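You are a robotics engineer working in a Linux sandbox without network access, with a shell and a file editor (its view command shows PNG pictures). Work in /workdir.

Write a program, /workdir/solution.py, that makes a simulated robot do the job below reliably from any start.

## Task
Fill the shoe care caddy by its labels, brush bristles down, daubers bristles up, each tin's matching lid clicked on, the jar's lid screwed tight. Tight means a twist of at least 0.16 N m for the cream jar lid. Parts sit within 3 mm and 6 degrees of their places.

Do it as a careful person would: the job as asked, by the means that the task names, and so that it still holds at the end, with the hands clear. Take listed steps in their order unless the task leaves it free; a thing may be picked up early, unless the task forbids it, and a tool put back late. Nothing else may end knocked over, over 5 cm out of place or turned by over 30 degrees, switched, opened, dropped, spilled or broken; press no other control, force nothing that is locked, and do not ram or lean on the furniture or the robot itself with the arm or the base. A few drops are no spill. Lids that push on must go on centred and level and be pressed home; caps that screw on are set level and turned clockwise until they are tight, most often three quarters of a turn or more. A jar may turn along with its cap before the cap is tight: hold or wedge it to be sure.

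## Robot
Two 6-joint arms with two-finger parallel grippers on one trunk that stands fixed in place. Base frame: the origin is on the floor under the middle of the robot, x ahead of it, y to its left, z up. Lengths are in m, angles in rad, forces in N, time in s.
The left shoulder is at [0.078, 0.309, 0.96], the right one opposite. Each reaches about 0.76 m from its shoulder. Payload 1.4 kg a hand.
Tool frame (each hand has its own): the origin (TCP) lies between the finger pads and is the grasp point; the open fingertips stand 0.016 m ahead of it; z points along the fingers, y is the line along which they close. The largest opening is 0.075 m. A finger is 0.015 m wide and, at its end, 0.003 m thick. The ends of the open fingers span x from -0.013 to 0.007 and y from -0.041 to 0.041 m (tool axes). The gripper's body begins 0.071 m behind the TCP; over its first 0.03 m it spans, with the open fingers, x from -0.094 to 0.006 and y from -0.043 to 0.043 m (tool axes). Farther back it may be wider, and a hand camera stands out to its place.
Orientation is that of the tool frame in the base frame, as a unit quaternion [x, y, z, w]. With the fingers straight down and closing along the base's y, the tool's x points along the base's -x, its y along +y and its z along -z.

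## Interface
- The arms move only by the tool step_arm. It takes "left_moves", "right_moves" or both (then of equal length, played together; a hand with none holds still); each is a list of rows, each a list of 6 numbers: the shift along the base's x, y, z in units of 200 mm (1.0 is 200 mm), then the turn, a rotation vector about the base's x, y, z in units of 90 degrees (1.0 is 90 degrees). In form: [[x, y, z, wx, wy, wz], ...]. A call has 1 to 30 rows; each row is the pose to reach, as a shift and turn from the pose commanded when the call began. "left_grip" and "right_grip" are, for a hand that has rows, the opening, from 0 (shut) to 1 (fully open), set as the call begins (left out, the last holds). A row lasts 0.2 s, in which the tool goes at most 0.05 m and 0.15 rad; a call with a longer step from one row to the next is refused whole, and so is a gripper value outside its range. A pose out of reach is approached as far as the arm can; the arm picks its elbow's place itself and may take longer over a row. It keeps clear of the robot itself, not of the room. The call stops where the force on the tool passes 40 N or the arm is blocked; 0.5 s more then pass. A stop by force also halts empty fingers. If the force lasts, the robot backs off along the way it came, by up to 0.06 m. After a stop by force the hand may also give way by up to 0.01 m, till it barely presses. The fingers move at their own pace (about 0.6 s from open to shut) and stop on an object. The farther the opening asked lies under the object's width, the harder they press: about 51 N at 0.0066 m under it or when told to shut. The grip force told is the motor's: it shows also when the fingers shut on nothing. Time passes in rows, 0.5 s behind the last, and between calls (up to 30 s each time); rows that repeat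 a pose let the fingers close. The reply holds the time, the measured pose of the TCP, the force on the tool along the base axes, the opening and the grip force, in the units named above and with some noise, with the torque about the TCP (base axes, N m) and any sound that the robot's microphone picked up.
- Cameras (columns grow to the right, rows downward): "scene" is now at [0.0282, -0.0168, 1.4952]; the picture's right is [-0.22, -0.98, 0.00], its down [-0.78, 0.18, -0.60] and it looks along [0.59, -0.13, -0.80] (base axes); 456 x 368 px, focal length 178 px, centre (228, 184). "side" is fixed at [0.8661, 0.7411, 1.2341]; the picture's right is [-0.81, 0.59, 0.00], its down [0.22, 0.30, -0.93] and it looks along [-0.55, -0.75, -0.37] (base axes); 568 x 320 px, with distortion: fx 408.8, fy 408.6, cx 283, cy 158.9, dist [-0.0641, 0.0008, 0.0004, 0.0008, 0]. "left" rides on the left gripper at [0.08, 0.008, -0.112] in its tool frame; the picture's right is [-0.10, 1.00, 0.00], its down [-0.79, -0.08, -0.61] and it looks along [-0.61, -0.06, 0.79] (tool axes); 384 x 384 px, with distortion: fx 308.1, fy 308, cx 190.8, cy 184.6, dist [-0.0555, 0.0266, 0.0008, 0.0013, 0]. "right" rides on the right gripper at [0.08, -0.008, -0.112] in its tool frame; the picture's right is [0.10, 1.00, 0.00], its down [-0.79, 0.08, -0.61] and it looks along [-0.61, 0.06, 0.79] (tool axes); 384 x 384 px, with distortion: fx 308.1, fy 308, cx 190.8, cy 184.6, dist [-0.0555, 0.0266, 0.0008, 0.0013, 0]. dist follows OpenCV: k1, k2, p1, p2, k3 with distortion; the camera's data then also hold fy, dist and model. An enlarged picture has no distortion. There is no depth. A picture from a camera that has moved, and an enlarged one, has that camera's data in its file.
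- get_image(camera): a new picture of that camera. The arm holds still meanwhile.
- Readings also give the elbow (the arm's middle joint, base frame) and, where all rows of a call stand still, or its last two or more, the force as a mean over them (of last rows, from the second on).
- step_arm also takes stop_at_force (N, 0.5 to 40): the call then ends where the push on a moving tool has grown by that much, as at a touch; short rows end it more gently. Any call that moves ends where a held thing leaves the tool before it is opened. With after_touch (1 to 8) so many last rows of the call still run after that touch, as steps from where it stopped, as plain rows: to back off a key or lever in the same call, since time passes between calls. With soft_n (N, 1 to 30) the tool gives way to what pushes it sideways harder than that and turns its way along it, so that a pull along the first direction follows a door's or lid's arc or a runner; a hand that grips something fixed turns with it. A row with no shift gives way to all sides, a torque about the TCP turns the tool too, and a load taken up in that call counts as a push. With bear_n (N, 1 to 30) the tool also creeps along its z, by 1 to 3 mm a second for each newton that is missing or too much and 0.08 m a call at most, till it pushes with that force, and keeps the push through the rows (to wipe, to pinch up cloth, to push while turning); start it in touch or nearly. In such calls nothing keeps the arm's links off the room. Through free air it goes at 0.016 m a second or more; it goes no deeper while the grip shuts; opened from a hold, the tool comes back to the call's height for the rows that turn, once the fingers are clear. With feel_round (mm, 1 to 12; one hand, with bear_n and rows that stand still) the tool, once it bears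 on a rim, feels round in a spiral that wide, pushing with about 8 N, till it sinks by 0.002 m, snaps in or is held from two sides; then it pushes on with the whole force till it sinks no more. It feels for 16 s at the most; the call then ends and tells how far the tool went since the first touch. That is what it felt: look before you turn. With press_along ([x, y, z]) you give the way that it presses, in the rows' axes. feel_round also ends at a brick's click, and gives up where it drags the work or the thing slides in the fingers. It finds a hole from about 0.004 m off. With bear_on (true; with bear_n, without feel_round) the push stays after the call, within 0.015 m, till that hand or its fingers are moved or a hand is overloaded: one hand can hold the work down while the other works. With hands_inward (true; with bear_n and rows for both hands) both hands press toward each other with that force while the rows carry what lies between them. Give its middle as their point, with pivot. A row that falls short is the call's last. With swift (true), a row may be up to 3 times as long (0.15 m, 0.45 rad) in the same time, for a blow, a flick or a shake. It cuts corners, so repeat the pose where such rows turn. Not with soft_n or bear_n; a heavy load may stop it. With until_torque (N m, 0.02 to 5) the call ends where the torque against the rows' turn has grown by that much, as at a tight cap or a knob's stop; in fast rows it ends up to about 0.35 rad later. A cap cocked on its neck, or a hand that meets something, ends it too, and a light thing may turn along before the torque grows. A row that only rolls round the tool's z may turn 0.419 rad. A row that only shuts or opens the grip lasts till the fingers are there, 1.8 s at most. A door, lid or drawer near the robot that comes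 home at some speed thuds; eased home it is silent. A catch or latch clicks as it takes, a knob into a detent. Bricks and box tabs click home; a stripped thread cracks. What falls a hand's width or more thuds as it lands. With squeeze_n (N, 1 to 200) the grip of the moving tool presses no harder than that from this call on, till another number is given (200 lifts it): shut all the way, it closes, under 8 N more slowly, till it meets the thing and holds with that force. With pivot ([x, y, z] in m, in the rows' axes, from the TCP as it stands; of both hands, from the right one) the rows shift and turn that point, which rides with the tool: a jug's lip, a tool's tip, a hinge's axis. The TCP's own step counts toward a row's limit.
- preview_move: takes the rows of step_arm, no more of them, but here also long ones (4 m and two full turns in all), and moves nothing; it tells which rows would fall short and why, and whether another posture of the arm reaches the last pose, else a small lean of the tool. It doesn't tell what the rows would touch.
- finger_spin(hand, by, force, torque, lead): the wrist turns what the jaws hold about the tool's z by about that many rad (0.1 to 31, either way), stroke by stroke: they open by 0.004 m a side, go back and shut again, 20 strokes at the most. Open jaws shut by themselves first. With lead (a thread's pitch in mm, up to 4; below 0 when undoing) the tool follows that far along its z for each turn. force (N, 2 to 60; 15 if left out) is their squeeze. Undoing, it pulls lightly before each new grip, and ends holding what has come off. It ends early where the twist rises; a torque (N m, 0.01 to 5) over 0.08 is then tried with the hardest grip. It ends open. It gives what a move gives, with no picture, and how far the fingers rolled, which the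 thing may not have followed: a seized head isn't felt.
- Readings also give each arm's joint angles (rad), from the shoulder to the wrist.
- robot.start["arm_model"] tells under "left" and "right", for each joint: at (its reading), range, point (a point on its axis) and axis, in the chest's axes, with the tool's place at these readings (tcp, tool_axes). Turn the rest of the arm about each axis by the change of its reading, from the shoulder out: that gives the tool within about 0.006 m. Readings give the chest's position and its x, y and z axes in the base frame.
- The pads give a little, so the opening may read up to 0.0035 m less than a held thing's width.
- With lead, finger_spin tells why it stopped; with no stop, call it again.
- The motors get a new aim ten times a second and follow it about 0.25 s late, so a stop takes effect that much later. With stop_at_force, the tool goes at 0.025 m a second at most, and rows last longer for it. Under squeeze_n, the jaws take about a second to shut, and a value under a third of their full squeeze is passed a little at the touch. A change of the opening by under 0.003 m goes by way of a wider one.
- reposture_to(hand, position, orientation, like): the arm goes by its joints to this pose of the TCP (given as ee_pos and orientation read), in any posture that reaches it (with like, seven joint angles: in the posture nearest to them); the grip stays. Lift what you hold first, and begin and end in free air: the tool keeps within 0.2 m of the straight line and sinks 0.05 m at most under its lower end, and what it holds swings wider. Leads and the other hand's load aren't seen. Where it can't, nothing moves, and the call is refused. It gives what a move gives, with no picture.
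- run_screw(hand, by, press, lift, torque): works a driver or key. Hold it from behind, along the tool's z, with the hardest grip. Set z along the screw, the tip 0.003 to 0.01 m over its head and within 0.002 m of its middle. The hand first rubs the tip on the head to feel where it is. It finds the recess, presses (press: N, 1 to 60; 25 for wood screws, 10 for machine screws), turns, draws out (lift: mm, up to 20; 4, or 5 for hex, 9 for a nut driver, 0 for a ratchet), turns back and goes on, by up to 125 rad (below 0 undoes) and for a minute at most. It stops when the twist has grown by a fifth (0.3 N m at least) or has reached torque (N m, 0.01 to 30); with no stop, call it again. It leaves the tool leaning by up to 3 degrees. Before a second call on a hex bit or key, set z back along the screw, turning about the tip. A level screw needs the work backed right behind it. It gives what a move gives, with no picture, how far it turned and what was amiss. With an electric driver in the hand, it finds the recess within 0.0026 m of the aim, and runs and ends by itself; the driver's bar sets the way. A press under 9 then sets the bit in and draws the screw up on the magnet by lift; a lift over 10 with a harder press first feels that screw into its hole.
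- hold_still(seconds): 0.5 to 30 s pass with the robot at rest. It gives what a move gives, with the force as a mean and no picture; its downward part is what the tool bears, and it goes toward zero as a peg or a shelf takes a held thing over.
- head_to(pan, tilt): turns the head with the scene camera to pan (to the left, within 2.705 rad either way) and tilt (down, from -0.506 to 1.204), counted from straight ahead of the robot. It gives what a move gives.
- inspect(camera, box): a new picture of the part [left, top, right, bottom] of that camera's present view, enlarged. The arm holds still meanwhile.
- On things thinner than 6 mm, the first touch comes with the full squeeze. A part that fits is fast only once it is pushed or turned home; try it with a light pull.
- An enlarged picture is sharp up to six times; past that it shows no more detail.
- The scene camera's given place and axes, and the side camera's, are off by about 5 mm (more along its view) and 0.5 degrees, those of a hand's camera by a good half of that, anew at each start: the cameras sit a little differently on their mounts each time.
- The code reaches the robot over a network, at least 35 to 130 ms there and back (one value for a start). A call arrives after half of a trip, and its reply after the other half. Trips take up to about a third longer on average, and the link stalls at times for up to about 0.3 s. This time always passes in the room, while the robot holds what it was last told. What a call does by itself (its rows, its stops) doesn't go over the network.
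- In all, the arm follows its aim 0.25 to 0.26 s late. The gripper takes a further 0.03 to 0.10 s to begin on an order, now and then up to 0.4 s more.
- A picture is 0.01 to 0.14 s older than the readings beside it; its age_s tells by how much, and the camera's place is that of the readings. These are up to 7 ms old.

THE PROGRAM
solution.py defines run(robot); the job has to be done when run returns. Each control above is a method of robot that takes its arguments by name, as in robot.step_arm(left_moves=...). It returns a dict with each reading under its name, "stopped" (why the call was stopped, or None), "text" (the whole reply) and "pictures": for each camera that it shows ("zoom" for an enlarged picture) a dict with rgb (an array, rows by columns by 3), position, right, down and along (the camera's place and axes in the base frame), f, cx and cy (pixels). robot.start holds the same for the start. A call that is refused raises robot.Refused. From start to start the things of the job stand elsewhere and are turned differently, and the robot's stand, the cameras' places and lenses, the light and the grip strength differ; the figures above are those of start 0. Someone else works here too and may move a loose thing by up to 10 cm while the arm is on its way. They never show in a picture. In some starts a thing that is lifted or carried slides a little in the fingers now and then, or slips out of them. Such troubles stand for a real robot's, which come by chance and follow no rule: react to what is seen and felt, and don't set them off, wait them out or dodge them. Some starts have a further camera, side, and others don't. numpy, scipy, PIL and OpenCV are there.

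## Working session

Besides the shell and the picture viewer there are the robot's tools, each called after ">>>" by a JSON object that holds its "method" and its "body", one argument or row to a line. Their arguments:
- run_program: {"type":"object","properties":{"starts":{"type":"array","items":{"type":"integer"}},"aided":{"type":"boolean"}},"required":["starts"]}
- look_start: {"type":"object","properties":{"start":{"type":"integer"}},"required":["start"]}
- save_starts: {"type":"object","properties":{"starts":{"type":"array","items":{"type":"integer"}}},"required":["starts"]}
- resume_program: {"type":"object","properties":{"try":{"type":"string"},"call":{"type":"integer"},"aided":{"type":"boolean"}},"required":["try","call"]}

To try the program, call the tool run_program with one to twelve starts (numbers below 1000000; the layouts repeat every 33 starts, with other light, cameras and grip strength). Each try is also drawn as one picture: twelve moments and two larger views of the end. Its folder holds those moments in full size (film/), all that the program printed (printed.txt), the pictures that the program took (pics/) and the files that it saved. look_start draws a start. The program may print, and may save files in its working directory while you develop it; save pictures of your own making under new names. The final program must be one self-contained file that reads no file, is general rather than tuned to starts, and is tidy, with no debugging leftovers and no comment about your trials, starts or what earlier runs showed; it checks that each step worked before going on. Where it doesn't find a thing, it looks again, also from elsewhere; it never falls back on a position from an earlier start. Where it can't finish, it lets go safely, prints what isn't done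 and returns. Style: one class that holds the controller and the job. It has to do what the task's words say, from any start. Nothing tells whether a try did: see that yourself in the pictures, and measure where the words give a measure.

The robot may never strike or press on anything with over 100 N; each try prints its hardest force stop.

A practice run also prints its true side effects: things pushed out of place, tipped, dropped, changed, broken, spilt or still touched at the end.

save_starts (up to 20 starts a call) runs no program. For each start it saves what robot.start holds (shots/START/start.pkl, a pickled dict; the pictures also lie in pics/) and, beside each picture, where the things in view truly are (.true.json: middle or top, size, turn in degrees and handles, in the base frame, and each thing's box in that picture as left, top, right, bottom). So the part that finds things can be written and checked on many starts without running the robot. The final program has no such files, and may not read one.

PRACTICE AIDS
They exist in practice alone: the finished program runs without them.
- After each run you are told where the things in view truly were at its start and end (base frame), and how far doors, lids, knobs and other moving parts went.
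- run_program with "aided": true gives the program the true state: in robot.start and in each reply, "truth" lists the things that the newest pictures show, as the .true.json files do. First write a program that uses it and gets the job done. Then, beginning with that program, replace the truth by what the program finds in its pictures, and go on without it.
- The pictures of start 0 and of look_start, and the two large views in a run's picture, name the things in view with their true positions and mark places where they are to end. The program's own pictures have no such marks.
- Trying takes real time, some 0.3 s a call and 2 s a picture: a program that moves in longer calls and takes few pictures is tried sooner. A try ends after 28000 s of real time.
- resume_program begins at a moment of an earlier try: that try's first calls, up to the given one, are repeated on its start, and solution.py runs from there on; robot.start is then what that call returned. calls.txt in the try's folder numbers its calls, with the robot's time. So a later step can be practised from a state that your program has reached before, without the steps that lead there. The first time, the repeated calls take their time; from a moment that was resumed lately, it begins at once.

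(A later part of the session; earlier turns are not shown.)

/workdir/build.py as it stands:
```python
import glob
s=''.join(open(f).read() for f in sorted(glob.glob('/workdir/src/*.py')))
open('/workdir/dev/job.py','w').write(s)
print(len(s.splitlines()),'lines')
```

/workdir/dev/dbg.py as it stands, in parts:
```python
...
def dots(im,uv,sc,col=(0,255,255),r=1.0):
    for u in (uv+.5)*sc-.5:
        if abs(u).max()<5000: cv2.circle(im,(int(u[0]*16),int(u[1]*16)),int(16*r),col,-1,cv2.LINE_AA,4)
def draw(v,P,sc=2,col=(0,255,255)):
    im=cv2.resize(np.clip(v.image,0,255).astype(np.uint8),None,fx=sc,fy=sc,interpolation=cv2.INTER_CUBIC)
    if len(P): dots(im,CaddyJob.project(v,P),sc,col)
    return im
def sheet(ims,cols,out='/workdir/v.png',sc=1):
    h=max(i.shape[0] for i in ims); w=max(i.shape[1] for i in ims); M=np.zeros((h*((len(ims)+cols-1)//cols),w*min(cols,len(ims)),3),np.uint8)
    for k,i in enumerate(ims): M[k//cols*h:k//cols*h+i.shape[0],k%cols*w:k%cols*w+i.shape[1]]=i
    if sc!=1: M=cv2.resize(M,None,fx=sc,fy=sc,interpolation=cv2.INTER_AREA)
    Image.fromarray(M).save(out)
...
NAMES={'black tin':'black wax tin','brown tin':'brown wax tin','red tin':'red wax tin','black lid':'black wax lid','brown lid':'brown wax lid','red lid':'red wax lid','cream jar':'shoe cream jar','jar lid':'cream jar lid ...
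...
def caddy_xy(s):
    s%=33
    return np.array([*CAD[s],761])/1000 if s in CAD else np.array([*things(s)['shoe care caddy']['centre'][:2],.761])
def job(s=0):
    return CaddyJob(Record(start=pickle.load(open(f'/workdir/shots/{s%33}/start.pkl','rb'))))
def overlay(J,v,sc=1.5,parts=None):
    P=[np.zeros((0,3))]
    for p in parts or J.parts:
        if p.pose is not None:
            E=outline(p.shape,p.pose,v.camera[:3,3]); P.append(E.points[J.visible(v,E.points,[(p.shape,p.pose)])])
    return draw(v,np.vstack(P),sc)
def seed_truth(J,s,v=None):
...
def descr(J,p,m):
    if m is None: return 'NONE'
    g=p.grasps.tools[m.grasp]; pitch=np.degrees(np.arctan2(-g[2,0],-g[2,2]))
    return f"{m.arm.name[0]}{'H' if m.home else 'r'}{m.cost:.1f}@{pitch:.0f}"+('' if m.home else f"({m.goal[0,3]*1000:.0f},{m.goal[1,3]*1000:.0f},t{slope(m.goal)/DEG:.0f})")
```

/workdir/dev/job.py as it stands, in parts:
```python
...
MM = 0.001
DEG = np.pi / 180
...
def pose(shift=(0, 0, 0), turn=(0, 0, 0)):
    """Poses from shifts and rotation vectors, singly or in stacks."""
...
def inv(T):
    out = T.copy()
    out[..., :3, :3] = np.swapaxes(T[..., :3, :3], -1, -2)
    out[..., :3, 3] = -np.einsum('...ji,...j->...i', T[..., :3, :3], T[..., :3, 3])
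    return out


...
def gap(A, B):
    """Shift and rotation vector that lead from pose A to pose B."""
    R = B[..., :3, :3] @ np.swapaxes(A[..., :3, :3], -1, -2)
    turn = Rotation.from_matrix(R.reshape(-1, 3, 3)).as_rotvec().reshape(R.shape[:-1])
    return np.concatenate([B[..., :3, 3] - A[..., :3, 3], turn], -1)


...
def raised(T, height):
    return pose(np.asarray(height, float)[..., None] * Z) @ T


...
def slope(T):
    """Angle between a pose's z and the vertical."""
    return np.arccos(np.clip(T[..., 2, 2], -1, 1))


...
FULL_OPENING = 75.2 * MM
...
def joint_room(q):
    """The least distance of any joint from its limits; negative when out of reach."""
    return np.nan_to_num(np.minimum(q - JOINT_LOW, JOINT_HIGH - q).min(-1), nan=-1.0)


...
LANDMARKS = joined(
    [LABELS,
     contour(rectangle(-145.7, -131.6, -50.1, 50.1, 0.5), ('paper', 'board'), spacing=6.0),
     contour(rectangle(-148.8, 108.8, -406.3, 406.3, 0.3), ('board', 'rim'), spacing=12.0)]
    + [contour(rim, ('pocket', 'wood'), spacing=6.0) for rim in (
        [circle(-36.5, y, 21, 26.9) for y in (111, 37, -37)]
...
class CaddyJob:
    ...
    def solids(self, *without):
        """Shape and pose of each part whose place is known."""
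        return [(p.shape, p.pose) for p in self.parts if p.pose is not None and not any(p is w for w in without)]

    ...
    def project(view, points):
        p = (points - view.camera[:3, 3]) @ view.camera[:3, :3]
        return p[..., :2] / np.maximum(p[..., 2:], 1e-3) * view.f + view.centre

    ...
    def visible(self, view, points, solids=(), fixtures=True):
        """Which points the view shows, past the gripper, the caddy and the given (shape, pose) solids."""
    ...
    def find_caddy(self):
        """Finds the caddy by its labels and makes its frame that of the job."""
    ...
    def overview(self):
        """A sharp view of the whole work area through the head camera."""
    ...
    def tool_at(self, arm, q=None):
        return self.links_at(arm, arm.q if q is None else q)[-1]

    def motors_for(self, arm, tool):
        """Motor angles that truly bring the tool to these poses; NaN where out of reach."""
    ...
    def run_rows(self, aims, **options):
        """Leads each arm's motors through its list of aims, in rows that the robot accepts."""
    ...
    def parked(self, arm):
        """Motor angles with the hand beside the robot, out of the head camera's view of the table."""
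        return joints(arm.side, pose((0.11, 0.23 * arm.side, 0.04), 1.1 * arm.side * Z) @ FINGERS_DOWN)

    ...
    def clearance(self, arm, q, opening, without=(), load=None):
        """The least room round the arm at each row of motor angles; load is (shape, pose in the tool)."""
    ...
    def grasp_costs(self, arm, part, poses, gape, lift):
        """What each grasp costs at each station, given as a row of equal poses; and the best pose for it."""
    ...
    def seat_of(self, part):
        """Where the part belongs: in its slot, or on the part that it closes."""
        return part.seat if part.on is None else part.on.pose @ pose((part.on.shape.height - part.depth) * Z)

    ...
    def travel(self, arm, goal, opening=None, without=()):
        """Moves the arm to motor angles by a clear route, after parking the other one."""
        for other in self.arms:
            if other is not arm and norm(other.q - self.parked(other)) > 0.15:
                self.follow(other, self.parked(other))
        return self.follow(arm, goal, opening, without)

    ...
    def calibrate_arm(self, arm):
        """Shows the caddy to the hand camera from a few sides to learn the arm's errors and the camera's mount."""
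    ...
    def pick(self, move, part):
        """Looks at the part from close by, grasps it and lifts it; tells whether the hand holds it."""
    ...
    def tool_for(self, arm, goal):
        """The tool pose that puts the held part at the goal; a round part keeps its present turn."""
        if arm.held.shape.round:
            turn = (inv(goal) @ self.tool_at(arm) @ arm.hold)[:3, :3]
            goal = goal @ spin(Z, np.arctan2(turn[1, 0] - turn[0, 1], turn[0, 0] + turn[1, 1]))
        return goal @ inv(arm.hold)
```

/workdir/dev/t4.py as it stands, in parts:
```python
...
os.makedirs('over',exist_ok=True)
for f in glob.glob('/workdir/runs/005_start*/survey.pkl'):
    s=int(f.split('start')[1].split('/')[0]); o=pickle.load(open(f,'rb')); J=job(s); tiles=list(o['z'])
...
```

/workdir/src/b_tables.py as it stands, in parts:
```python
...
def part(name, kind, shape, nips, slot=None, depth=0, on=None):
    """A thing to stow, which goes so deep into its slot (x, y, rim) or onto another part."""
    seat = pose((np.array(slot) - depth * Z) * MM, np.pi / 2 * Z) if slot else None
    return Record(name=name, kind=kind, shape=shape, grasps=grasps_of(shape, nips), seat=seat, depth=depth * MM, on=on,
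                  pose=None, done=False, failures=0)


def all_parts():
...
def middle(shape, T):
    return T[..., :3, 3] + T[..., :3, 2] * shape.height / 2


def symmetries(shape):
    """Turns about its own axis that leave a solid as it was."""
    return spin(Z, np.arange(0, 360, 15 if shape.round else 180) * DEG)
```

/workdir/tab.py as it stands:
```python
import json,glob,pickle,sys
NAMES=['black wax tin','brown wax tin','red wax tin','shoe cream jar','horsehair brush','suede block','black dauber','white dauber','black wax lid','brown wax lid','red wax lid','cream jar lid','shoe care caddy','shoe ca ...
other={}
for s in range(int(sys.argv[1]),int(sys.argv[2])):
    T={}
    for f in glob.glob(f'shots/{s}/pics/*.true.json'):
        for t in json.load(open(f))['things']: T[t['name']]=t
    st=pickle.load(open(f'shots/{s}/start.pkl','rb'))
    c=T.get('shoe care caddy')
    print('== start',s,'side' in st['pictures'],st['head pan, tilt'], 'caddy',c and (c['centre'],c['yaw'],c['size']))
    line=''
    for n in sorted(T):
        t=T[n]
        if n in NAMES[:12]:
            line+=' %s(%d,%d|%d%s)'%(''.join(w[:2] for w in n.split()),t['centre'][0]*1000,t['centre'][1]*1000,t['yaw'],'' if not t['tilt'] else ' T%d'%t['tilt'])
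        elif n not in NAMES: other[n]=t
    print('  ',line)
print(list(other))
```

View /workdir/start0/pics/000_scene.png

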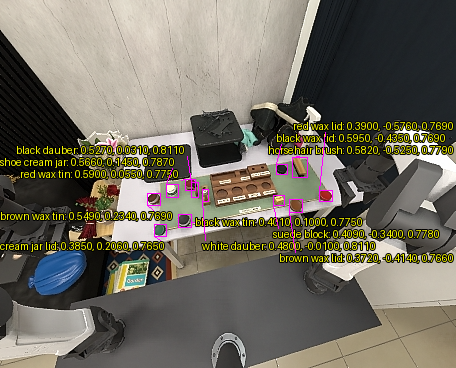

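```bash
cd /workdir; python tab.py 0 4; ls runs/010_start33; python - <<'E'
import sys; sys.path.insert(0,'dev')
from dbg import *
for s in range(33): print(s, (caddy_xy(s)*1000).round()[:2], end='; ')
E
```

```text
== start 0 True [-0.222, 0.927] caddy None
    blda(527,31|-115) blwali(595,-435|-90) blwati(401,100|66) brwali(372,-414|-88 T17) brwati(549,234|134 T14) crjali(385,206|171 T19) hobr(582,-525|173) rewali(390,-576|-29) rewati(590,55|-90) shcrja(566,145|-94) subl(409,-340|-85) whda(480,-10|-90)
== start 1 True [-0.134, 1.025] caddy ([0.535, -0.05, 0.782], -90.0, [0.306, 0.188, 0.042])
    blda(545,140|-90) blwali(595,-285|-90) blwati(476,211|-36) brwali(387,-346|-86) brwati(493,324|178) crjali(376,266|-132 T25) hobr(580,-365|0) rewali(453,-433|26) rewati(571,212|151) shcrja(585,383|-127 T18) subl(524,-434|-116) whda(451,143|-4)
== start 2 True [-0.201, 1.155] caddy ([0.485, -0.15, 0.782], -90.0, [0.306, 0.188, 0.042])
    blda(495,40|-90) blwali(528,-379|-45) blwati(346,57|103) brwali(335,-388|-7) brwati(465,195|-90) crjali(326,203|-68 T25) hobr(552,-496|-110) rewali(414,-540|67) rewati(540,105|-90) shcrja(541,245|-85) subl(319,-165|42 T24) whda(430,40|-90)
== start 3 True [-0.281, 1.147] caddy ([0.385, -0.15, 0.782], -90.0, [0.306, 0.188, 0.042])
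    blda(395,40|-90) blwali(445,-385|-90) blwati(316,99|-11) brwali(219,-320|-163 T16) brwati(364,274|45 T18) crjali(241,271|-61 T17) hobr(438,-499|-72) rewali(345,-496|35) rewati(426,119|89) shcrja(448,233|-59) subl(255,-542|139) whda(282,33|179)
['loose side post', 'lower side post']
calls.txt
film
film.png
over.pkl
pics
printed.txt
solution.py
0 [ 535. -200.]; 1 [535. -50.]; 2 [ 485. -150.]; 3 [ 385. -150.]; 4 [435. -50.]; 5 [ 385. -100.]; 6 [ 485. -100.]; 7 [ 485. -150.]; 8 [ 435. -100.]; 9 [435. -50.]; 10 [385. -50.]; 11 [ 435. -100.]; 12 [ 485. -100.]; 13 [485.   0.]; 14 [535.   0.]; 15 [ 385. -150.]; 16 [ 485. -100.]; 17 [ 485. -100.]; 18 [435. -50.]; 19 [385. -50.]; 20 [485.   0.]; 21 [ 385. -100.]; 22 [ 485. -150.]; 23 [485. -50.]; 24 [385. -50.]; 25 [ 435. -100.]; 26 [ 485. -150.]; 27 [385.   0.]; 28 [385. -50.]; 29 [ 435. -200.]; 30 [ 385. -100.]; 31 [435. -50.]; 32 [ 485. -150.]; 
```

```bash
cd /workdir; python build.py; cat > dev/t8.py <<'E'
from dbg import *
s=int(sys.argv[1]); J=job(s); J.base=pose(-caddy_xy(s)); seed_truth(J,s)
for a in J.arms: a.q=J.parked(a)
for p in J.parts:
    if p.name not in sys.argv[2:]: continue
    same=symmetries(p.shape)
    for lab,poses,gape,lift in (('take',(p.pose@same)[None],.018,.015),('home',(J.seat_of(p)@same)[None],.01,p.depth+.016)):
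      for arm in J.arms:
        c,k=J.grasp_costs(arm,p,poses,gape,lift)
        tools=poses[0][:,None]@p.grasps.tools
        ok=(tools[...,2,2]<.1)&(abs(tools[...,2,1])<.45)
        q=J.motors_for(arm,tools); reach=(joint_room(q)>0)&ok
        pit=np.degrees(np.arctan2(-p.grasps.tools[:,2,0],-p.grasps.tools[:,2,2])).round()
        print(p.name,lab,arm.name,'reach',sorted(set(pit[reach.any(0)])),'feasible',sorted(set(pit[np.isfinite(c[0])])))
        if reach.any() and not np.isfinite(c).any():
            i=np.nonzero(reach); op=np.minimum(p.grasps.widths[i[1]]+gape,FULL_OPENING)
            print('  room',(J.clearance(arm,q[i],op,(p,p.on))*1000).round())
E
cd dev; python t8.py 0 brush 'suede block' 'black dauber' 'white dauber'; python t8.py 14 brush 'suede block' 'black dauber' 'white dauber'
```

```text
1230 lines
brush take left reach [] feasible []
brush take right reach [np.float64(20.0), np.float64(30.0), np.float64(40.0), np.float64(50.0), np.float64(60.0), np.float64(70.0), np.float64(80.0)] feasible [np.float64(20.0), np.float64(30.0), np.float64(40.0), np.float64(50.0)]
brush home left reach [np.float64(80.0), np.float64(90.0)] feasible []
  room [-33. -32. -35. -29. -33. -31.]
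brush home right reach [np.float64(60.0), np.float64(70.0), np.float64(80.0)] feasible []
  room [-32.  -8. -20. -29.  -5. -17.  -7. -19.]
suede block take left reach [np.float64(70.0), np.float64(80.0), np.float64(90.0)] feasible []
  room [-22. -34. -29. -27. -38. -25. -30. -42. -21.]
suede block take right reach [np.float64(-80.0), np.float64(-70.0), np.float64(-60.0), np.float64(-50.0), np.float64(-40.0), np.float64(-30.0), np.float64(-20.0), np.float64(-10.0), np.float64(0.0), np.float64(10.0), np.float64(20.0), np.float64(30.0), np.float64(40.0), np.float64(50.0), np.float64(60.0)] feasible [np.float64(-50.0), np.float64(-40.0), np.float64(-30.0), np.float64(-20.0), np.float64(-10.0), np.float64(0.0), np.float64(10.0), np.float64(20.0), np.float64(30.0), np.float64(40.0), np.float64(50.0), np.float64(60.0)]
suede block home left reach [] feasible []
suede block home right reach [np.float64(20.0), np.float64(30.0), np.float64(40.0), np.float64(50.0), np.float64(60.0), np.float64(70.0), np.float64(80.0)] feasible []
  room [-41. -17. -11.  -8.  -7.  -7.  -6. -37. -13.  -6.  -4.  -2.  -3.  -2. -33.  -9. -15.  -3.  -2.  -1.  -1.]
black dauber take left reach [np.float64(-80.0), np.float64(-70.0), np.float64(-60.0), np.float64(-50.0), np.float64(-40.0), np.float64(-30.0), np.float64(-20.0), np.float64(-10.0), np.float64(20.0), np.float64(30.0), np.float64(40.0), np.float64(50.0), np.float64(60.0), np.float64(70.0), np.float64(80.0), np.float64(90.0)] feasible [np.float64(-50.0), np.float64(-40.0), np.float64(-30.0), np.float64(-20.0), np.float64(-10.0), np.float64(20.0), np.float64(30.0), np.float64(40.0), np.float64(50.0), np.float64(60.0), np.float64(70.0)]
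black dauber take right reach [np.float64(-60.0), np.float64(-50.0), np.float64(-40.0), np.float64(-30.0), np.float64(-20.0), np.float64(30.0), np.float64(40.0), np.float64(50.0), np.float64(60.0), np.float64(70.0), np.float64(80.0), np.float64(90.0)] feasible [np.float64(-60.0), np.float64(-50.0), np.float64(-40.0), np.float64(-30.0), np.float64(30.0), np.float64(40.0), np.float64(50.0), np.float64(60.0)]
black dauber home left reach [] feasible []
black dauber home right reach [np.float64(-80.0), np.float64(-70.0), np.float64(-60.0), np.float64(-50.0), np.float64(-40.0), np.float64(-30.0), np.float64(-20.0), np.float64(-10.0), np.float64(20.0), np.float64(30.0), np.float64(40.0), np.float64(50.0), np.float64(60.0), np.float64(70.0), np.float64(80.0), np.float64(90.0)] feasible [np.float64(-70.0), np.float64(-60.0), np.float64(-50.0), np.float64(-40.0), np.float64(-30.0), np.float64(-20.0), np.float64(20.0), np.float64(30.0), np.float64(40.0), np.float64(50.0), np.float64(60.0), np.float64(70.0), np.float64(80.0)]
white dauber take left reach [np.float64(-80.0), np.float64(-70.0), np.float64(-60.0), np.float64(-50.0), np.float64(-40.0), np.float64(-30.0), np.float64(-20.0), np.float64(-10.0), np.float64(0.0), np.float64(20.0), np.float64(30.0), np.float64(40.0), np.float64(50.0), np.float64(60.0), np.float64(70.0), np.float64(80.0), np.float64(90.0)] feasible [np.float64(-70.0), np.float64(-60.0), np.float64(-50.0), np.float64(-40.0), np.float64(-30.0), np.float64(-20.0), np.float64(-10.0), np.float64(20.0), np.float64(30.0), np.float64(40.0), np.float64(50.0), np.float64(60.0), np.float64(70.0), np.float64(80.0)]
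white dauber take right reach [np.float64(-80.0), np.float64(-70.0), np.float64(-60.0), np.float64(-50.0), np.float64(-40.0), np.float64(-30.0), np.float64(-20.0), np.float64(-10.0), np.float64(0.0), np.float64(10.0), np.float64(20.0), np.float64(30.0), np.float64(40.0), np.float64(50.0), np.float64(60.0), np.float64(70.0), np.float64(80.0), np.float64(90.0)] feasible [np.float64(-60.0), np.float64(-50.0), np.float64(-40.0), np.float64(-30.0), np.float64(-20.0), np.float64(-10.0), np.float64(0.0), np.float64(20.0), np.float64(30.0), np.float64(40.0), np.float64(50.0), np.float64(60.0), np.float64(70.0), np.float64(80.0)]
white dauber home left reach [] feasible []
white dauber home right reach [np.float64(-80.0), np.float64(-70.0), np.float64(-60.0), np.float64(-50.0), np.float64(-40.0), np.float64(-30.0), np.float64(-20.0), np.float64(-10.0), np.float64(20.0), np.float64(30.0), np.float64(40.0), np.float64(50.0), np.float64(60.0), np.float64(70.0), np.float64(80.0), np.float64(90.0)] feasible [np.float64(-70.0), np.float64(-60.0), np.float64(-50.0), np.float64(-40.0), np.float64(-30.0), np.float64(-20.0), np.float64(20.0), np.float64(30.0), np.float64(40.0), np.float64(50.0), np.float64(60.0), np.float64(70.0), np.float64(80.0)]
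brush take left reach [] feasible []
brush take right reach [] feasible []
brush home left reach [np.float64(-80.0), np.float64(-70.0), np.float64(-60.0), np.float64(-50.0), np.float64(60.0), np.float64(70.0), np.float64(80.0)] feasible []
  room [ -6.  -7. -14. -33.  -3. -12. -11. -30. -32.  -8. -20. -29.  -5. -17.  -7.  -2. -31.  -7. -20.]
brush home right reach [np.float64(70.0), np.float64(80.0), np.float64(90.0)] feasible []
  room [-33. -32.  -8. -35. -29.  -5. -34. -31.  -7.]
suede block take left reach [np.float64(-40.0), np.float64(-30.0), np.float64(-20.0), np.float64(-10.0), np.float64(20.0), np.float64(30.0), np.float64(40.0), np.float64(50.0), np.float64(60.0), np.float64(70.0)] feasible [np.float64(-40.0), np.float64(-30.0), np.float64(-20.0), np.float64(-10.0), np.float64(20.0), np.float64(30.0), np.float64(40.0), np.float64(50.0), np.float64(60.0)]
suede block take right reach [np.float64(-70.0), np.float64(-60.0), np.float64(-50.0), np.float64(-40.0), np.float64(-30.0), np.float64(-20.0), np.float64(-10.0), np.float64(0.0), np.float64(10.0), np.float64(20.0), np.float64(30.0), np.float64(40.0), np.float64(50.0), np.float64(60.0)] feasible [np.float64(-50.0), np.float64(-40.0), np.float64(-30.0), np.float64(-20.0), np.float64(-10.0), np.float64(0.0), np.float64(10.0), np.float64(20.0), np.float64(30.0), np.float64(40.0), np.float64(50.0)]
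suede block home left reach [np.float64(40.0), np.float64(50.0), np.float64(60.0), np.float64(70.0), np.float64(80.0), np.float64(90.0)] feasible []
  room [-27. -41. -17. -27. -41. -17. -11.  -8.  -7. -27. -37. -13. -27. -37. -13.  -6.  -4.  -3. -31. -33.  -9. -31. -33.  -9. -15.  -3.  -2.]
suede block home right reach [np.float64(-60.0), np.float64(40.0), np.float64(50.0), np.float64(60.0), np.float64(70.0), np.float64(80.0), np.float64(90.0)] feasible []
  room [-27. -41. -17.  -6. -28. -37. -13.  -6. -31. -33.  -9.  -6. -14. -26. -41. -17. -11.  -8.  -7.  -9. -27. -37. -13.  -6.  -4.  -2.  -5. -31. -33.  -9. -15.  -3.  -2.]
black dauber take left reach [np.float64(-80.0), np.float64(-70.0), np.float64(-60.0), np.float64(-50.0), np.float64(-40.0), np.float64(-30.0), np.float64(-20.0), np.float64(-10.0), np.float64(0.0), np.float64(10.0), np.float64(20.0), np.float64(30.0), np.float64(40.0), np.float64(50.0), np.float64(60.0), np.float64(70.0), np.float64(80.0), np.float64(90.0)] feasible [np.float64(-60.0), np.float64(-50.0), np.float64(-40.0), np.float64(-30.0), np.float64(-20.0), np.float64(-10.0), np.float64(0.0), np.float64(10.0), np.float64(20.0), np.float64(30.0), np.float64(40.0), np.float64(50.0), np.float64(60.0), np.float64(70.0)]
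black dauber take right reach [np.float64(60.0), np.float64(70.0), np.float64(80.0), np.float64(90.0)] feasible [np.float64(60.0)]
black dauber home left reach [np.float64(50.0), np.float64(60.0), np.float64(70.0), np.float64(80.0), np.float64(90.0)] feasible [np.float64(50.0), np.float64(60.0), np.float64(70.0)]
black dauber home right reach [np.float64(-80.0), np.float64(-70.0), np.float64(-60.0), np.float64(30.0), np.float64(40.0), np.float64(50.0), np.float64(60.0), np.float64(70.0), np.float64(80.0), np.float64(90.0)] feasible [np.float64(-70.0), np.float64(30.0), np.float64(40.0), np.float64(50.0), np.float64(60.0), np.float64(70.0), np.float64(80.0)]
white dauber take left reach [np.float64(-80.0), np.float64(-70.0), np.float64(-60.0), np.float64(-50.0), np.float64(-40.0), np.float64(-30.0), np.float64(-20.0), np.float64(-10.0), np.float64(0.0), np.float64(10.0), np.float64(20.0), np.float64(30.0), np.float64(40.0), np.float64(50.0), np.float64(60.0), np.float64(70.0), np.float64(80.0)] feasible [np.float64(-70.0), np.float64(-60.0), np.float64(-50.0), np.float64(-40.0), np.float64(-30.0), np.float64(-20.0), np.float64(-10.0), np.float64(0.0), np.float64(10.0), np.float64(20.0), np.float64(30.0), np.float64(40.0), np.float64(50.0), np.float64(60.0), np.float64(70.0), np.float64(80.0)]
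white dauber take right reach [np.float64(40.0), np.float64(50.0), np.float64(60.0), np.float64(70.0), np.float64(80.0), np.float64(90.0)] feasible [np.float64(40.0), np.float64(50.0), np.float64(60.0), np.float64(70.0), np.float64(80.0)]
white dauber home left reach [np.float64(50.0), np.float64(60.0), np.float64(70.0), np.float64(80.0), np.float64(90.0)] feasible [np.float64(60.0), np.float64(70.0)]
white dauber home right reach [np.float64(-70.0), np.float64(-60.0), np.float64(-50.0), np.float64(-40.0), np.float64(-30.0), np.float64(-20.0), np.float64(30.0), np.float64(40.0), np.float64(50.0), np.float64(60.0), np.float64(70.0), np.float64(80.0), np.float64(90.0)] feasible [np.float64(-60.0), np.float64(-50.0), np.float64(-40.0), np.float64(-30.0), np.float64(30.0), np.float64(40.0), np.float64(50.0), np.float64(60.0), np.float64(70.0), np.float64(80.0)]
```

```bash
cd /workdir; cat > dev/debug.py <<'E'
"""Development wrapper: logs to files, keeps pictures with overlays, checkpoints for resume_program."""
from dbg import *
import os, traceback
def f6(g): return '[%s | %s]'%(' '.join('%.1f'%(v/MM) for v in g[:3]),' '.join('%.1f'%(v/DEG) for v in g[3:]))
def where(T): return '(%s t%.1f)'%(' '.join('%.1f'%(v/MM) for v in T[:3,3]),slope(T)/DEG)
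class Debug(CaddyJob):
    def __init__(self,robot):
        super().__init__(robot); self.n=0; self.nv=0; self.fresh(robot)
    def fresh(self,robot):
        self.robot=robot; self.t0=time.time(); self.start_no=int(os.getcwd().split('start')[-1].split('_')[0]) if 'start' in os.getcwd() else getattr(self,'start_no',0)
        os.makedirs('views',exist_ok=True)
    def log(self,*a):
        with open('log.txt','a') as f: print('%4d %6.1f'%(self.n,self.reply.get('clock',0) or 0),*a,file=f)
    def save(self,name=None):
        d={k:v for k,v in vars(self).items() if k!='robot'}; d['reply']={k:v for k,v in self.reply.items() if k!='pictures'}
        pickle.dump(d,open('state%d.pkl'%self.n,'wb')); self.log('CHECKPOINT',self.n,name or '')
    @classmethod
    def load(cls,robot,run,n):
        J=cls.__new__(cls); vars(J).update(pickle.load(open(glob.glob(f'/workdir/runs/{run}/state{n}.pkl')[0],'rb'))); J.fresh(robot)
        new=all_parts()
        for p,q in zip(J.parts,new):
            for k,v in vars(q).items():
                if k in ('shape','grasps','seat','depth') or not hasattr(p,k): setattr(p,k,v)
        return J
    def call(self,control,**kw):
        last=self.reply
        r=super().call(control,**kw); self.n+=1
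        if 'clock' not in r: r['clock']=last.get('clock')
        odd=[k for k in r if not k.startswith(('left_','right_','chest','head')) and k not in ('clock','stopped','text','pictures','truth')]
        if r.get('stopped') or odd: self.log('  CALL',control,{k:v for k,v in kw.items() if 'moves' not in k},'STOP',r.get('stopped'),{k:r[k] for k in odd})
        if r.get('truth'): self.truth={**getattr(self,'truth',{}),**{t['name']:t for t in (r['truth']['things'] if isinstance(r['truth'],dict) else r['truth'])}}
        return r
    def true_middle(self,p):
        t=getattr(self,'truth',{}).get(NAMES[p.name])
        return None if t is None else (np.array(t['centre'])-caddy_xy(self.start_no),t['tilt'],t['yaw'])
    def truth_gap(self,p):
        t=self.true_middle(p)
        return '' if t is None or p.pose is None else 'true %s t%s y%s est-true %s'%((t[0]/MM).round(),t[1],t[2],((middle(p.shape,p.pose)-t[0])/MM).round(1))
    def keep(self,view,tag=''):
        self.nv+=1; v=Record(**{**vars(view),'image':view.image.round().astype(np.uint8)})
        pickle.dump(dict(view=v,tag=tag,n=self.n,poses={p.name:p.pose for p in self.parts},truth=getattr(self,'truth',None),held=[a.held and a.held.name for a in self.arms]),open('views/%03d.pkl'%self.nv,'wb'))
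        return self.nv
    def calibrate(self,arm,view):
        before=self.tool_at(arm); fit=super().calibrate(arm,view)
        self.log(' cal',arm.name,'v%d'%self.keep(view),'sup %.2f n %d'%(fit.support,fit.count),'jump',f6(gap(before,self.tool_at(arm))),'sd',f6(np.sqrt(np.diag(fit.covariance))))
        return fit
    def settle(self,arm,goal,*a,**k):
        n=self.n; ok=super().settle(arm,goal,*a,**k)
        self.log(' settle',ok,self.n-n,'miss',f6(gap(goal,self.tool_at(arm))),'F',self.reply[arm.name+'_wrist_force']); return ok
    def follow(self,arm,goal,*a,**k):
        ok=super().follow(arm,goal,*a,**k)
        self.log(' follow',arm.name,ok,'dq',((arm.q-goal)/DEG).round(1)); return ok
    def judged(self,view,part,T,sigma,others=()):
        fit=super().judged(view,part,T,sigma,others)
        if view.hand: self.log(' judged',part.name,'merit %.2f sup %.2f n %d'%(fit.merit,fit.support,fit.count),f6(gap(T,fit.pose)),where(fit.pose))
        return fit
    def look_at_hold(self,arm,*a,**k):
        h=arm.hold; fit=super().look_at_hold(arm,*a,**k)
        self.log(' hold',arm.held.name,'sup %.2f n %d'%(fit.support,fit.count),'change',f6(gap(h,arm.hold)),where(arm.held.pose),self.truth_gap(arm.held)); return fit
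    def grip(self,arm,opening,*a,**k):
        super().grip(arm,opening,*a,**k); self.log(' grip %.1f -> %.1f'%(opening/MM,arm.opening/MM),self.reply[arm.name+'_grip_force'])
    def plan(self,part):
        t=time.time(); m=super().plan(part); self.log('PLAN',part.name,descr(self,part,m),'%.1fs'%(time.time()-t)); return m
E
cat > dev/show.py <<'E'
"""show.py run v1 v2 ... : hand/scene views with the model drawn as it was known at the NEXT saved view (or same with -s)"""
from dbg import *
a=sys.argv[1:]; run=glob.glob('/workdir/runs/'+a[0]+'*')[0]; raw='-r' in a; same='-s' in a
sc=float(([x[2:] for x in a if x.startswith('-x')]+['1.3'])[0]); J=job(0); ims=[]
for k in [int(x) for x in a[1:] if x[0]!='-']:
    d=pickle.load(open(f'{run}/views/{k:03d}.pkl','rb')); v=d['view']; v.image=v.image.astype(np.float32)
    for p in J.parts: p.pose=d['poses'][p.name]
    if raw: im=draw(v,[],sc)
    else:
        im=overlay(J,v,sc); P=LANDMARKS.points[J.visible(v,LANDMARKS.points,J.solids())]; dots(im,J.project(v,P),sc,(255,0,255),.8)
    cv2.putText(im,f"{k} {d['tag']}",(3,14),0,.5,(255,255,0),1); ims.append(im)
sheet(ims,3 if ims[0].shape[1]<700 else 1)
E
cat > solution.py <<'E'
import sys; sys.path.insert(0,'/workdir/dev')
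from debug import *
def run(robot):
    J=Debug(robot)
    J.run_rows([(a,np.linspace(a.q,J.parked(a),8)[1:]) for a in J.arms])
    J.find_caddy(); J.overview(); seed_truth(J,J.start_no)
    for a in J.arms[::-1]: J.calibrate_arm(a); J.log('err',(a.error[:6]/DEG).round(1),a.error[18:21]/MM,a.error[21:24]/DEG)
    J.save()
    p=J.parts[0]; m=J.plan(p); ok=J.pick(m,p); J.log('pick',ok); arm=m.arm
    if ok:
        J.travel(arm,J.motors_for(arm,raised(m.goal,p.depth+.016)@inv(arm.hold)))
        J.look_at_hold(arm)
        for k in range(2):
            J.settle(arm,J.tool_for(arm,raised(m.goal,p.depth+.004)),.5*MM,4)
            J.look_at_hold(arm,(1,.5,1,1,1.5,1))
        J.save()
E
cat runs/010_start33/calls.txt | head -20
```

```text
1 3.4 s step_arm
2 4.7 s head_to
3 4.8 s get_image
4 4.8 s inspect
5 6.6 s inspect
6 6.7 s inspect
7 6.7 s inspect
```

>>> {"method": "run_program", "body": {
  "starts": [3],
  "aided": true
}}

```text
start 3: the program ran to its end; ended at 103 s after 47 calls; force stops 0; side effects: wax black is still touched; picture: runs/011_start3/film.png
truly, at the start (base frame, m): black wax tin middle [0.316, 0.099, 0.775], turned -11.0 degrees; brown wax tin middle [0.364, 0.274, 0.771], turned 45.0 degrees; red wax tin middle [0.426, 0.119, 0.775], turned 89.0 degrees; shoe cream jar middle [0.448, 0.233, 0.787], turned -59.0 degrees; horsehair brush middle [0.438, -0.499, 0.779], turned -72.0 degrees; suede block middle [0.255, -0.542, 0.778], turned 139.0 degrees; black dauber middle [0.395, 0.04, 0.811], turned -90.0 degrees; white dauber middle [0.282, 0.033, 0.811], turned 179.0 degrees; black wax lid middle [0.445, -0.385, 0.769], turned -90.0 degrees; brown wax lid middle [0.219, -0.32, 0.765], turned -163.0 degrees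; red wax lid middle [0.345, -0.496, 0.769], turned 35.0 degrees; cream jar lid middle [0.241, 0.271, 0.764], turned -61.0 degrees; shoe care caddy middle [0.385, -0.15, 0.782], turned -90.0 degrees; shoe care work board middle [0.365, -0.15, 0.768], turned -90.0 degrees; loose side post middle [0.661, -0.105, 0.926], turned -112.0 degrees; lower side post middle [0.641, -0.2, 0.832], turned -88.0 degrees
truly, at the end (base frame, m): black wax tin middle [0.348, -0.04, 0.802], turned -15.0 degrees; brown wax tin middle [0.364, 0.274, 0.771], turned 45.0 degrees; red wax tin middle [0.426, 0.119, 0.775], turned 89.0 degrees; shoe cream jar middle [0.448, 0.233, 0.787], turned -59.0 degrees; horsehair brush middle [0.438, -0.499, 0.779], turned -72.0 degrees; suede block middle [0.255, -0.542, 0.778], turned 139.0 degrees; black dauber middle [0.395, 0.04, 0.811], turned -90.0 degrees; white dauber middle [0.282, 0.033, 0.811], turned 179.0 degrees; black wax lid middle [0.445, -0.385, 0.769], turned -90.0 degrees; brown wax lid middle [0.219, -0.32, 0.765], turned -163.0 degrees; red wax lid middle [0.345, -0.496, 0.769], turned 35.0 degrees; cream jar lid middle [0.241, 0.271, 0.764], turned -61.0 degrees; shoe care work board middle [0.365, -0.15, 0.768], turned -90.0 degrees; shoe care caddy middle [0.385, -0.15, 0.782], turned -90.0 degrees; lower side post middle [0.634, 0.042, 0.832], turned -88.0 degrees; lower side post middle [0.641, -0.2, 0.832], turned -88.0 degrees
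truly, parts that move: spray trigger turns from 0 (shut) to 20 (open) degrees: -0 at the start, -0 to -0 on the way, -0 at the end
```

```bash
cd /workdir; cat runs/011_start3/log.txt; python dev/show.py 011 1 2 3 4 5 6 7 8 9 10 11 12 -x1
```

```text
   1    3.4   CALL step_arm {} STOP None {"left joints allow a turn about the tool's z of": [2.094, -2.094], "right joints allow a turn about the tool's z of": [2.094, -2.094]}
   3    4.7   CALL get_image {'camera': 'scene'} STOP None {'taken': ''}
   4    4.7   CALL inspect {'camera': 'scene', 'box': [139, 116, 350, 286]} STOP None {'2.16 times; it has an f, cx and cy of its own': ''}
   5    4.7   CALL inspect {'camera': 'scene', 'box': [100, 161, 217, 255]} STOP None {'3.90 times; it has an f, cx and cy of its own': ''}
   6    4.7   CALL inspect {'camera': 'scene', 'box': [210, 161, 327, 255]} STOP None {'3.90 times; it has an f, cx and cy of its own': ''}
   7    4.7   CALL inspect {'camera': 'scene', 'box': [320, 161, 437, 255]} STOP None {'3.90 times; it has an f, cx and cy of its own': ''}
   8   13.7   CALL step_arm {'right_grip': 1.0} STOP None {"right joints allow a turn about the tool's z of": [2.269, -1.92]}
   9   14.8   CALL step_arm {'right_grip': 1.0} STOP None {"right joints allow a turn about the tool's z of": [2.269, -1.92]}
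   9   14.8  follow right True dq [-0.2 -0.1  0.7 -0.4 -0.7 -0.3]
  10   14.8   CALL inspect {'camera': 'right', 'box': [0, 0, 384, 384]} STOP None {'0.97 times; it has an f, cx and cy of its own': ''}
  10   14.8  cal right v1 sup 0.79 n 391 jump [4.6 5.4 -0.0 | -2.1 1.1 -0.7] sd [0.4 0.6 0.5 | 0.2 0.2 0.1]
  11   19.3   CALL step_arm {'right_grip': 1.0} STOP None {"right joints allow a turn about the tool's z of": [3.316, -0.873]}
  11   19.3  follow right True dq [ 0.  -0.1  0.5 -0.1  0.   0.1]
  12   19.3   CALL inspect {'camera': 'right', 'box': [0, 0, 384, 384]} STOP None {'0.97 times; it has an f, cx and cy of its own': ''}
  12   19.3  cal right v2 sup 0.76 n 407 jump [0.2 0.9 -0.3 | 0.1 0.3 -0.2] sd [0.3 0.2 0.3 | 0.1 0.1 0.1]
  13   23.8   CALL step_arm {'right_grip': 1.0} STOP None {"right joints allow a turn about the tool's z of": [1.396, -2.793]}
  13   23.8  follow right True dq [-0.2  0.4 -0.5  0.3  0.3 -0.2]
  14   23.8   CALL inspect {'camera': 'right', 'box': [0, 0, 384, 384]} STOP None {'0.97 times; it has an f, cx and cy of its own': ''}
  14   23.8  cal right v3 sup 0.79 n 320 jump [1.2 0.5 0.4 | -0.2 -0.0 -0.3] sd [0.3 0.4 0.3 | 0.1 0.2 0.1]
  14   23.8 err [ 0.5  0.2 -0.1  1.6  1.4  1.7] [11.41  7.74 -0.22] [-0.2  -0.03  0.3 ]
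  15   30.6   CALL step_arm {} STOP None {"right joints allow a turn about the tool's z of": [2.094, -2.094]}
  16   31.6   CALL step_arm {} STOP None {"right joints allow a turn about the tool's z of": [2.094, -2.094]}
  16   31.6  follow right True dq [ 0.   0.1 -0.7  0.2  0.2 -0.2]
  17   38.2   CALL step_arm {'left_grip': 1.0} STOP None {"left joints allow a turn about the tool's z of": [2.094, -2.094]}
  18   41.6   CALL step_arm {'left_grip': 1.0} STOP None {"left joints allow a turn about the tool's z of": [2.094, -2.094]}
  18   41.6  follow left True dq [ 0.1  0.  -0.2 -0.3 -0.7 -0. ]
  19   41.6   CALL inspect {'camera': 'left', 'box': [0, 0, 384, 384]} STOP None {'0.97 times; it has an f, cx and cy of its own': ''}
  19   41.6  cal left v4 sup 0.81 n 295 jump [4.1 19.8 -4.4 | 1.3 2.2 2.4] sd [0.5 0.5 0.6 | 0.2 0.2 0.1]
  20   45.7   CALL step_arm {'left_grip': 1.0} STOP None {"left joints allow a turn about the tool's z of": [2.967, -1.047]}
  20   45.7  follow left True dq [-0.1  0.4  0.1  0.1  0.  -0.4]
  21   45.7   CALL inspect {'camera': 'left', 'box': [0, 0, 384, 384]} STOP None {'0.97 times; it has an f, cx and cy of its own': ''}
  21   45.7  cal left v5 sup 0.80 n 365 jump [-0.9 2.0 -2.4 | 0.1 0.3 0.2] sd [0.2 0.3 0.4 | 0.1 0.1 0.1]
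  22   50.1   CALL step_arm {'left_grip': 1.0} STOP None {"left joints allow a turn about the tool's z of": [1.222, -2.793]}
  22   50.1  follow left True dq [ 0.2  0.2 -0.5  0.3 -0.2  0.3]
  23   50.1   CALL inspect {'camera': 'left', 'box': [0, 0, 384, 384]} STOP None {'0.97 times; it has an f, cx and cy of its own': ''}
  23   50.1  cal left v6 sup 0.80 n 194 jump [1.1 1.1 0.1 | 0.1 0.1 0.3] sd [0.3 0.3 0.3 | 0.2 0.1 0.1]
  24   54.2   CALL step_arm {'left_grip': 1.0} STOP None {"left joints allow a turn about the tool's z of": [2.094, -2.094]}
  24   54.2  follow left True dq [ 0.2  0.1  0.1  0.4 -0.1 -0.2]
  25   54.2   CALL inspect {'camera': 'left', 'box': [0, 0, 384, 384]} STOP None {'0.97 times; it has an f, cx and cy of its own': ''}
  25   54.2  cal left v7 sup 0.77 n 422 jump [1.2 -0.7 0.1 | -0.5 0.4 -0.1] sd [0.2 0.3 0.3 | 0.1 0.1 0.1]
  25   54.2 err [-0.3  0.3  0.6  1.5 -1.7  2.1] [12.36 15.37 -1.3 ] [ 0.45 -0.36  0.21]
  25   54.2 CHECKPOINT 25 
  25   54.2 PLAN black tin rH0.0@10 0.1s
  26   61.1   CALL step_arm {} STOP None {"left joints allow a turn about the tool's z of": [2.094, -2.094]}
  27   64.7   CALL step_arm {} STOP None {"left joints allow a turn about the tool's z of": [2.094, -2.094]}
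  27   64.7  follow left True dq [ 0.  -0.3  0.   0.1 -0.2 -0.9]
  28   71.4   CALL step_arm {'right_grip': np.float64(0.9654255319148936)} STOP None {"right joints allow a turn about the tool's z of": [1.92, -2.094]}
  29   75.0   CALL step_arm {'right_grip': np.float64(0.9654255319148936)} STOP None {"right joints allow a turn about the tool's z of": [1.92, -2.269]}
  30   76.9   CALL step_arm {'right_grip': np.float64(0.9654255319148936)} STOP None {"right joints allow a turn about the tool's z of": [1.92, -2.269]}
  30   76.9  follow right True dq [-0.1 -0.3  1.2 -0.4 -0.1  0. ]
  31   76.9   CALL inspect {'camera': 'right', 'box': [0, 0, 384, 384]} STOP None {'0.97 times; it has an f, cx and cy of its own': ''}
  31   76.9  cal right v8 sup 0.71 n 18 jump [3.3 -0.9 -1.2 | -0.3 -0.0 -0.1] sd [0.5 1.9 1.0 | 0.4 0.3 0.1]
  31   76.9  judged black tin merit 0.77 sup 0.39 n 175 [1.0 5.9 -3.4 | 0.9 0.8 -0.0] (-68.0 254.9 -2.9 t1.2)
  32   78.9   CALL step_arm {} STOP None {"right joints allow a turn about the tool's z of": [1.92, -2.269]}
  32   78.9  settle True 1 miss [1.5 1.9 1.5 | 0.4 -0.2 -0.2] F [0.9, 1.3, -0.5]
  33   81.2   CALL step_arm {} STOP None {"right joints allow a turn about the tool's z of": [1.92, -2.269]}
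  34   83.1   CALL step_arm {} STOP None {"right joints allow a turn about the tool's z of": [1.92, -2.269]}
  35   84.8   CALL step_arm {} STOP None {"right joints allow a turn about the tool's z of": [1.92, -2.269]}
  35   84.8  settle True 3 miss [0.9 1.0 0.5 | 0.1 -0.1 0.0] F [-1.3, -2.2, 0.4]
  36   86.8   CALL step_arm {'right_grip': 0.0, 'squeeze_n': 200} STOP None {"right joints allow a turn about the tool's z of": [1.92, -2.269]}
  36   86.8  grip 0.0 -> 53.1 49.9
  37   88.2   CALL step_arm {} STOP None {"right joints allow a turn about the tool's z of": [1.92, -2.269]}
  37   88.2 pick True
  38   92.2   CALL step_arm {} STOP None {"right joints allow a turn about the tool's z of": [2.094, -2.094]}
  39   93.8   CALL step_arm {} STOP None {"right joints allow a turn about the tool's z of": [2.094, -2.094]}
  39   93.8  follow right True dq [ 0.1  0.9 -0.3  0.8  0.   0. ]
  40   93.8   CALL inspect {'camera': 'right', 'box': [0, 0, 384, 384]} STOP None {'0.97 times; it has an f, cx and cy of its own': ''}
  40   93.8  cal right v9 sup 0.73 n 103 jump [0.5 -2.1 -0.4 | -0.6 0.0 0.2] sd [0.1 0.2 0.2 | 0.2 0.1 0.1]
  40   93.8  hold black tin sup 0.35 n 176 change [0.1 0.6 -1.7 | -0.1 0.1 0.0] (-39.9 106.5 34.7 t1.8) true [-40. 105.  51.] t1 y-15.0 est-true [ 0.3  1.9 -2.8]
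  41   95.9   CALL step_arm {} STOP None {"right joints allow a turn about the tool's z of": [2.094, -2.094]}
  42   97.7   CALL step_arm {} STOP None {"right joints allow a turn about the tool's z of": [2.094, -2.094]}
  43   99.5   CALL step_arm {} STOP None {"right joints allow a turn about the tool's z of": [2.094, -2.094]}
  44  101.3   CALL step_arm {} STOP None {"right joints allow a turn about the tool's z of": [2.094, -2.094]}
  44  101.3  settle False 4 miss [-1.7 -1.5 -0.4 | -0.1 0.2 -0.2] F [-1.3, -1.4, -1.2]
  45  101.3   CALL inspect {'camera': 'right', 'box': [0, 0, 384, 384]} STOP None {'0.97 times; it has an f, cx and cy of its own': ''}
  45  101.3  cal right v10 sup 0.70 n 98 jump [-0.5 -0.5 0.5 | -0.2 0.1 -0.2] sd [0.1 0.1 0.2 | 0.1 0.1 0.1]
  45  101.3  hold black tin sup 0.37 n 176 change [0.2 0.1 -0.1 | 0.0 0.2 -0.0] (-39.0 108.7 25.2 t0.6) true [-40. 107.  41.] t1 y-15.0 est-true [ 1.1  1.8 -2.3]
  46  103.2   CALL step_arm {} STOP None {"right joints allow a turn about the tool's z of": [2.094, -2.094]}
  46  103.2  settle True 1 miss [-0.2 0.0 -0.1 | 0.0 0.1 0.1] F [-1.2, -1.3, -1.1]
  47  103.2   CALL inspect {'camera': 'right', 'box': [0, 0, 384, 384]} STOP None {'0.97 times; it has an f, cx and cy of its own': ''}
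  47  103.2  cal right v11 sup 0.71 n 97 jump [0.2 0.5 0.1 | 0.1 -0.1 0.1] sd [0.1 0.1 0.2 | 0.1 0.1 0.1]
  47  103.2  hold black tin sup 0.35 n 175 change [0.3 -0.2 -0.3 | 0.3 0.2 -0.1] (-36.6 111.3 25.3 t0.3) true [-37. 110.  41.] t1 y-15.0 est-true [ 0.4  1.3 -2.2]
  47  103.2 CHECKPOINT 47 Traceback (most recent call last):
  File "/workdir/dev/show.py", line 6, in <module>
    d=pickle.load(open(f'{run}/views/{k:03d}.pkl','rb')); v=d['view']; v.image=v.image.astype(np.float32)
                  ~~~~^^^^^^^^^^^^^^^^^^^^^^^^^^^^^^^^^
FileNotFoundError: [Errno 2] No such file or directory: '/workdir/runs/011_start3/views/012.pkl'
```

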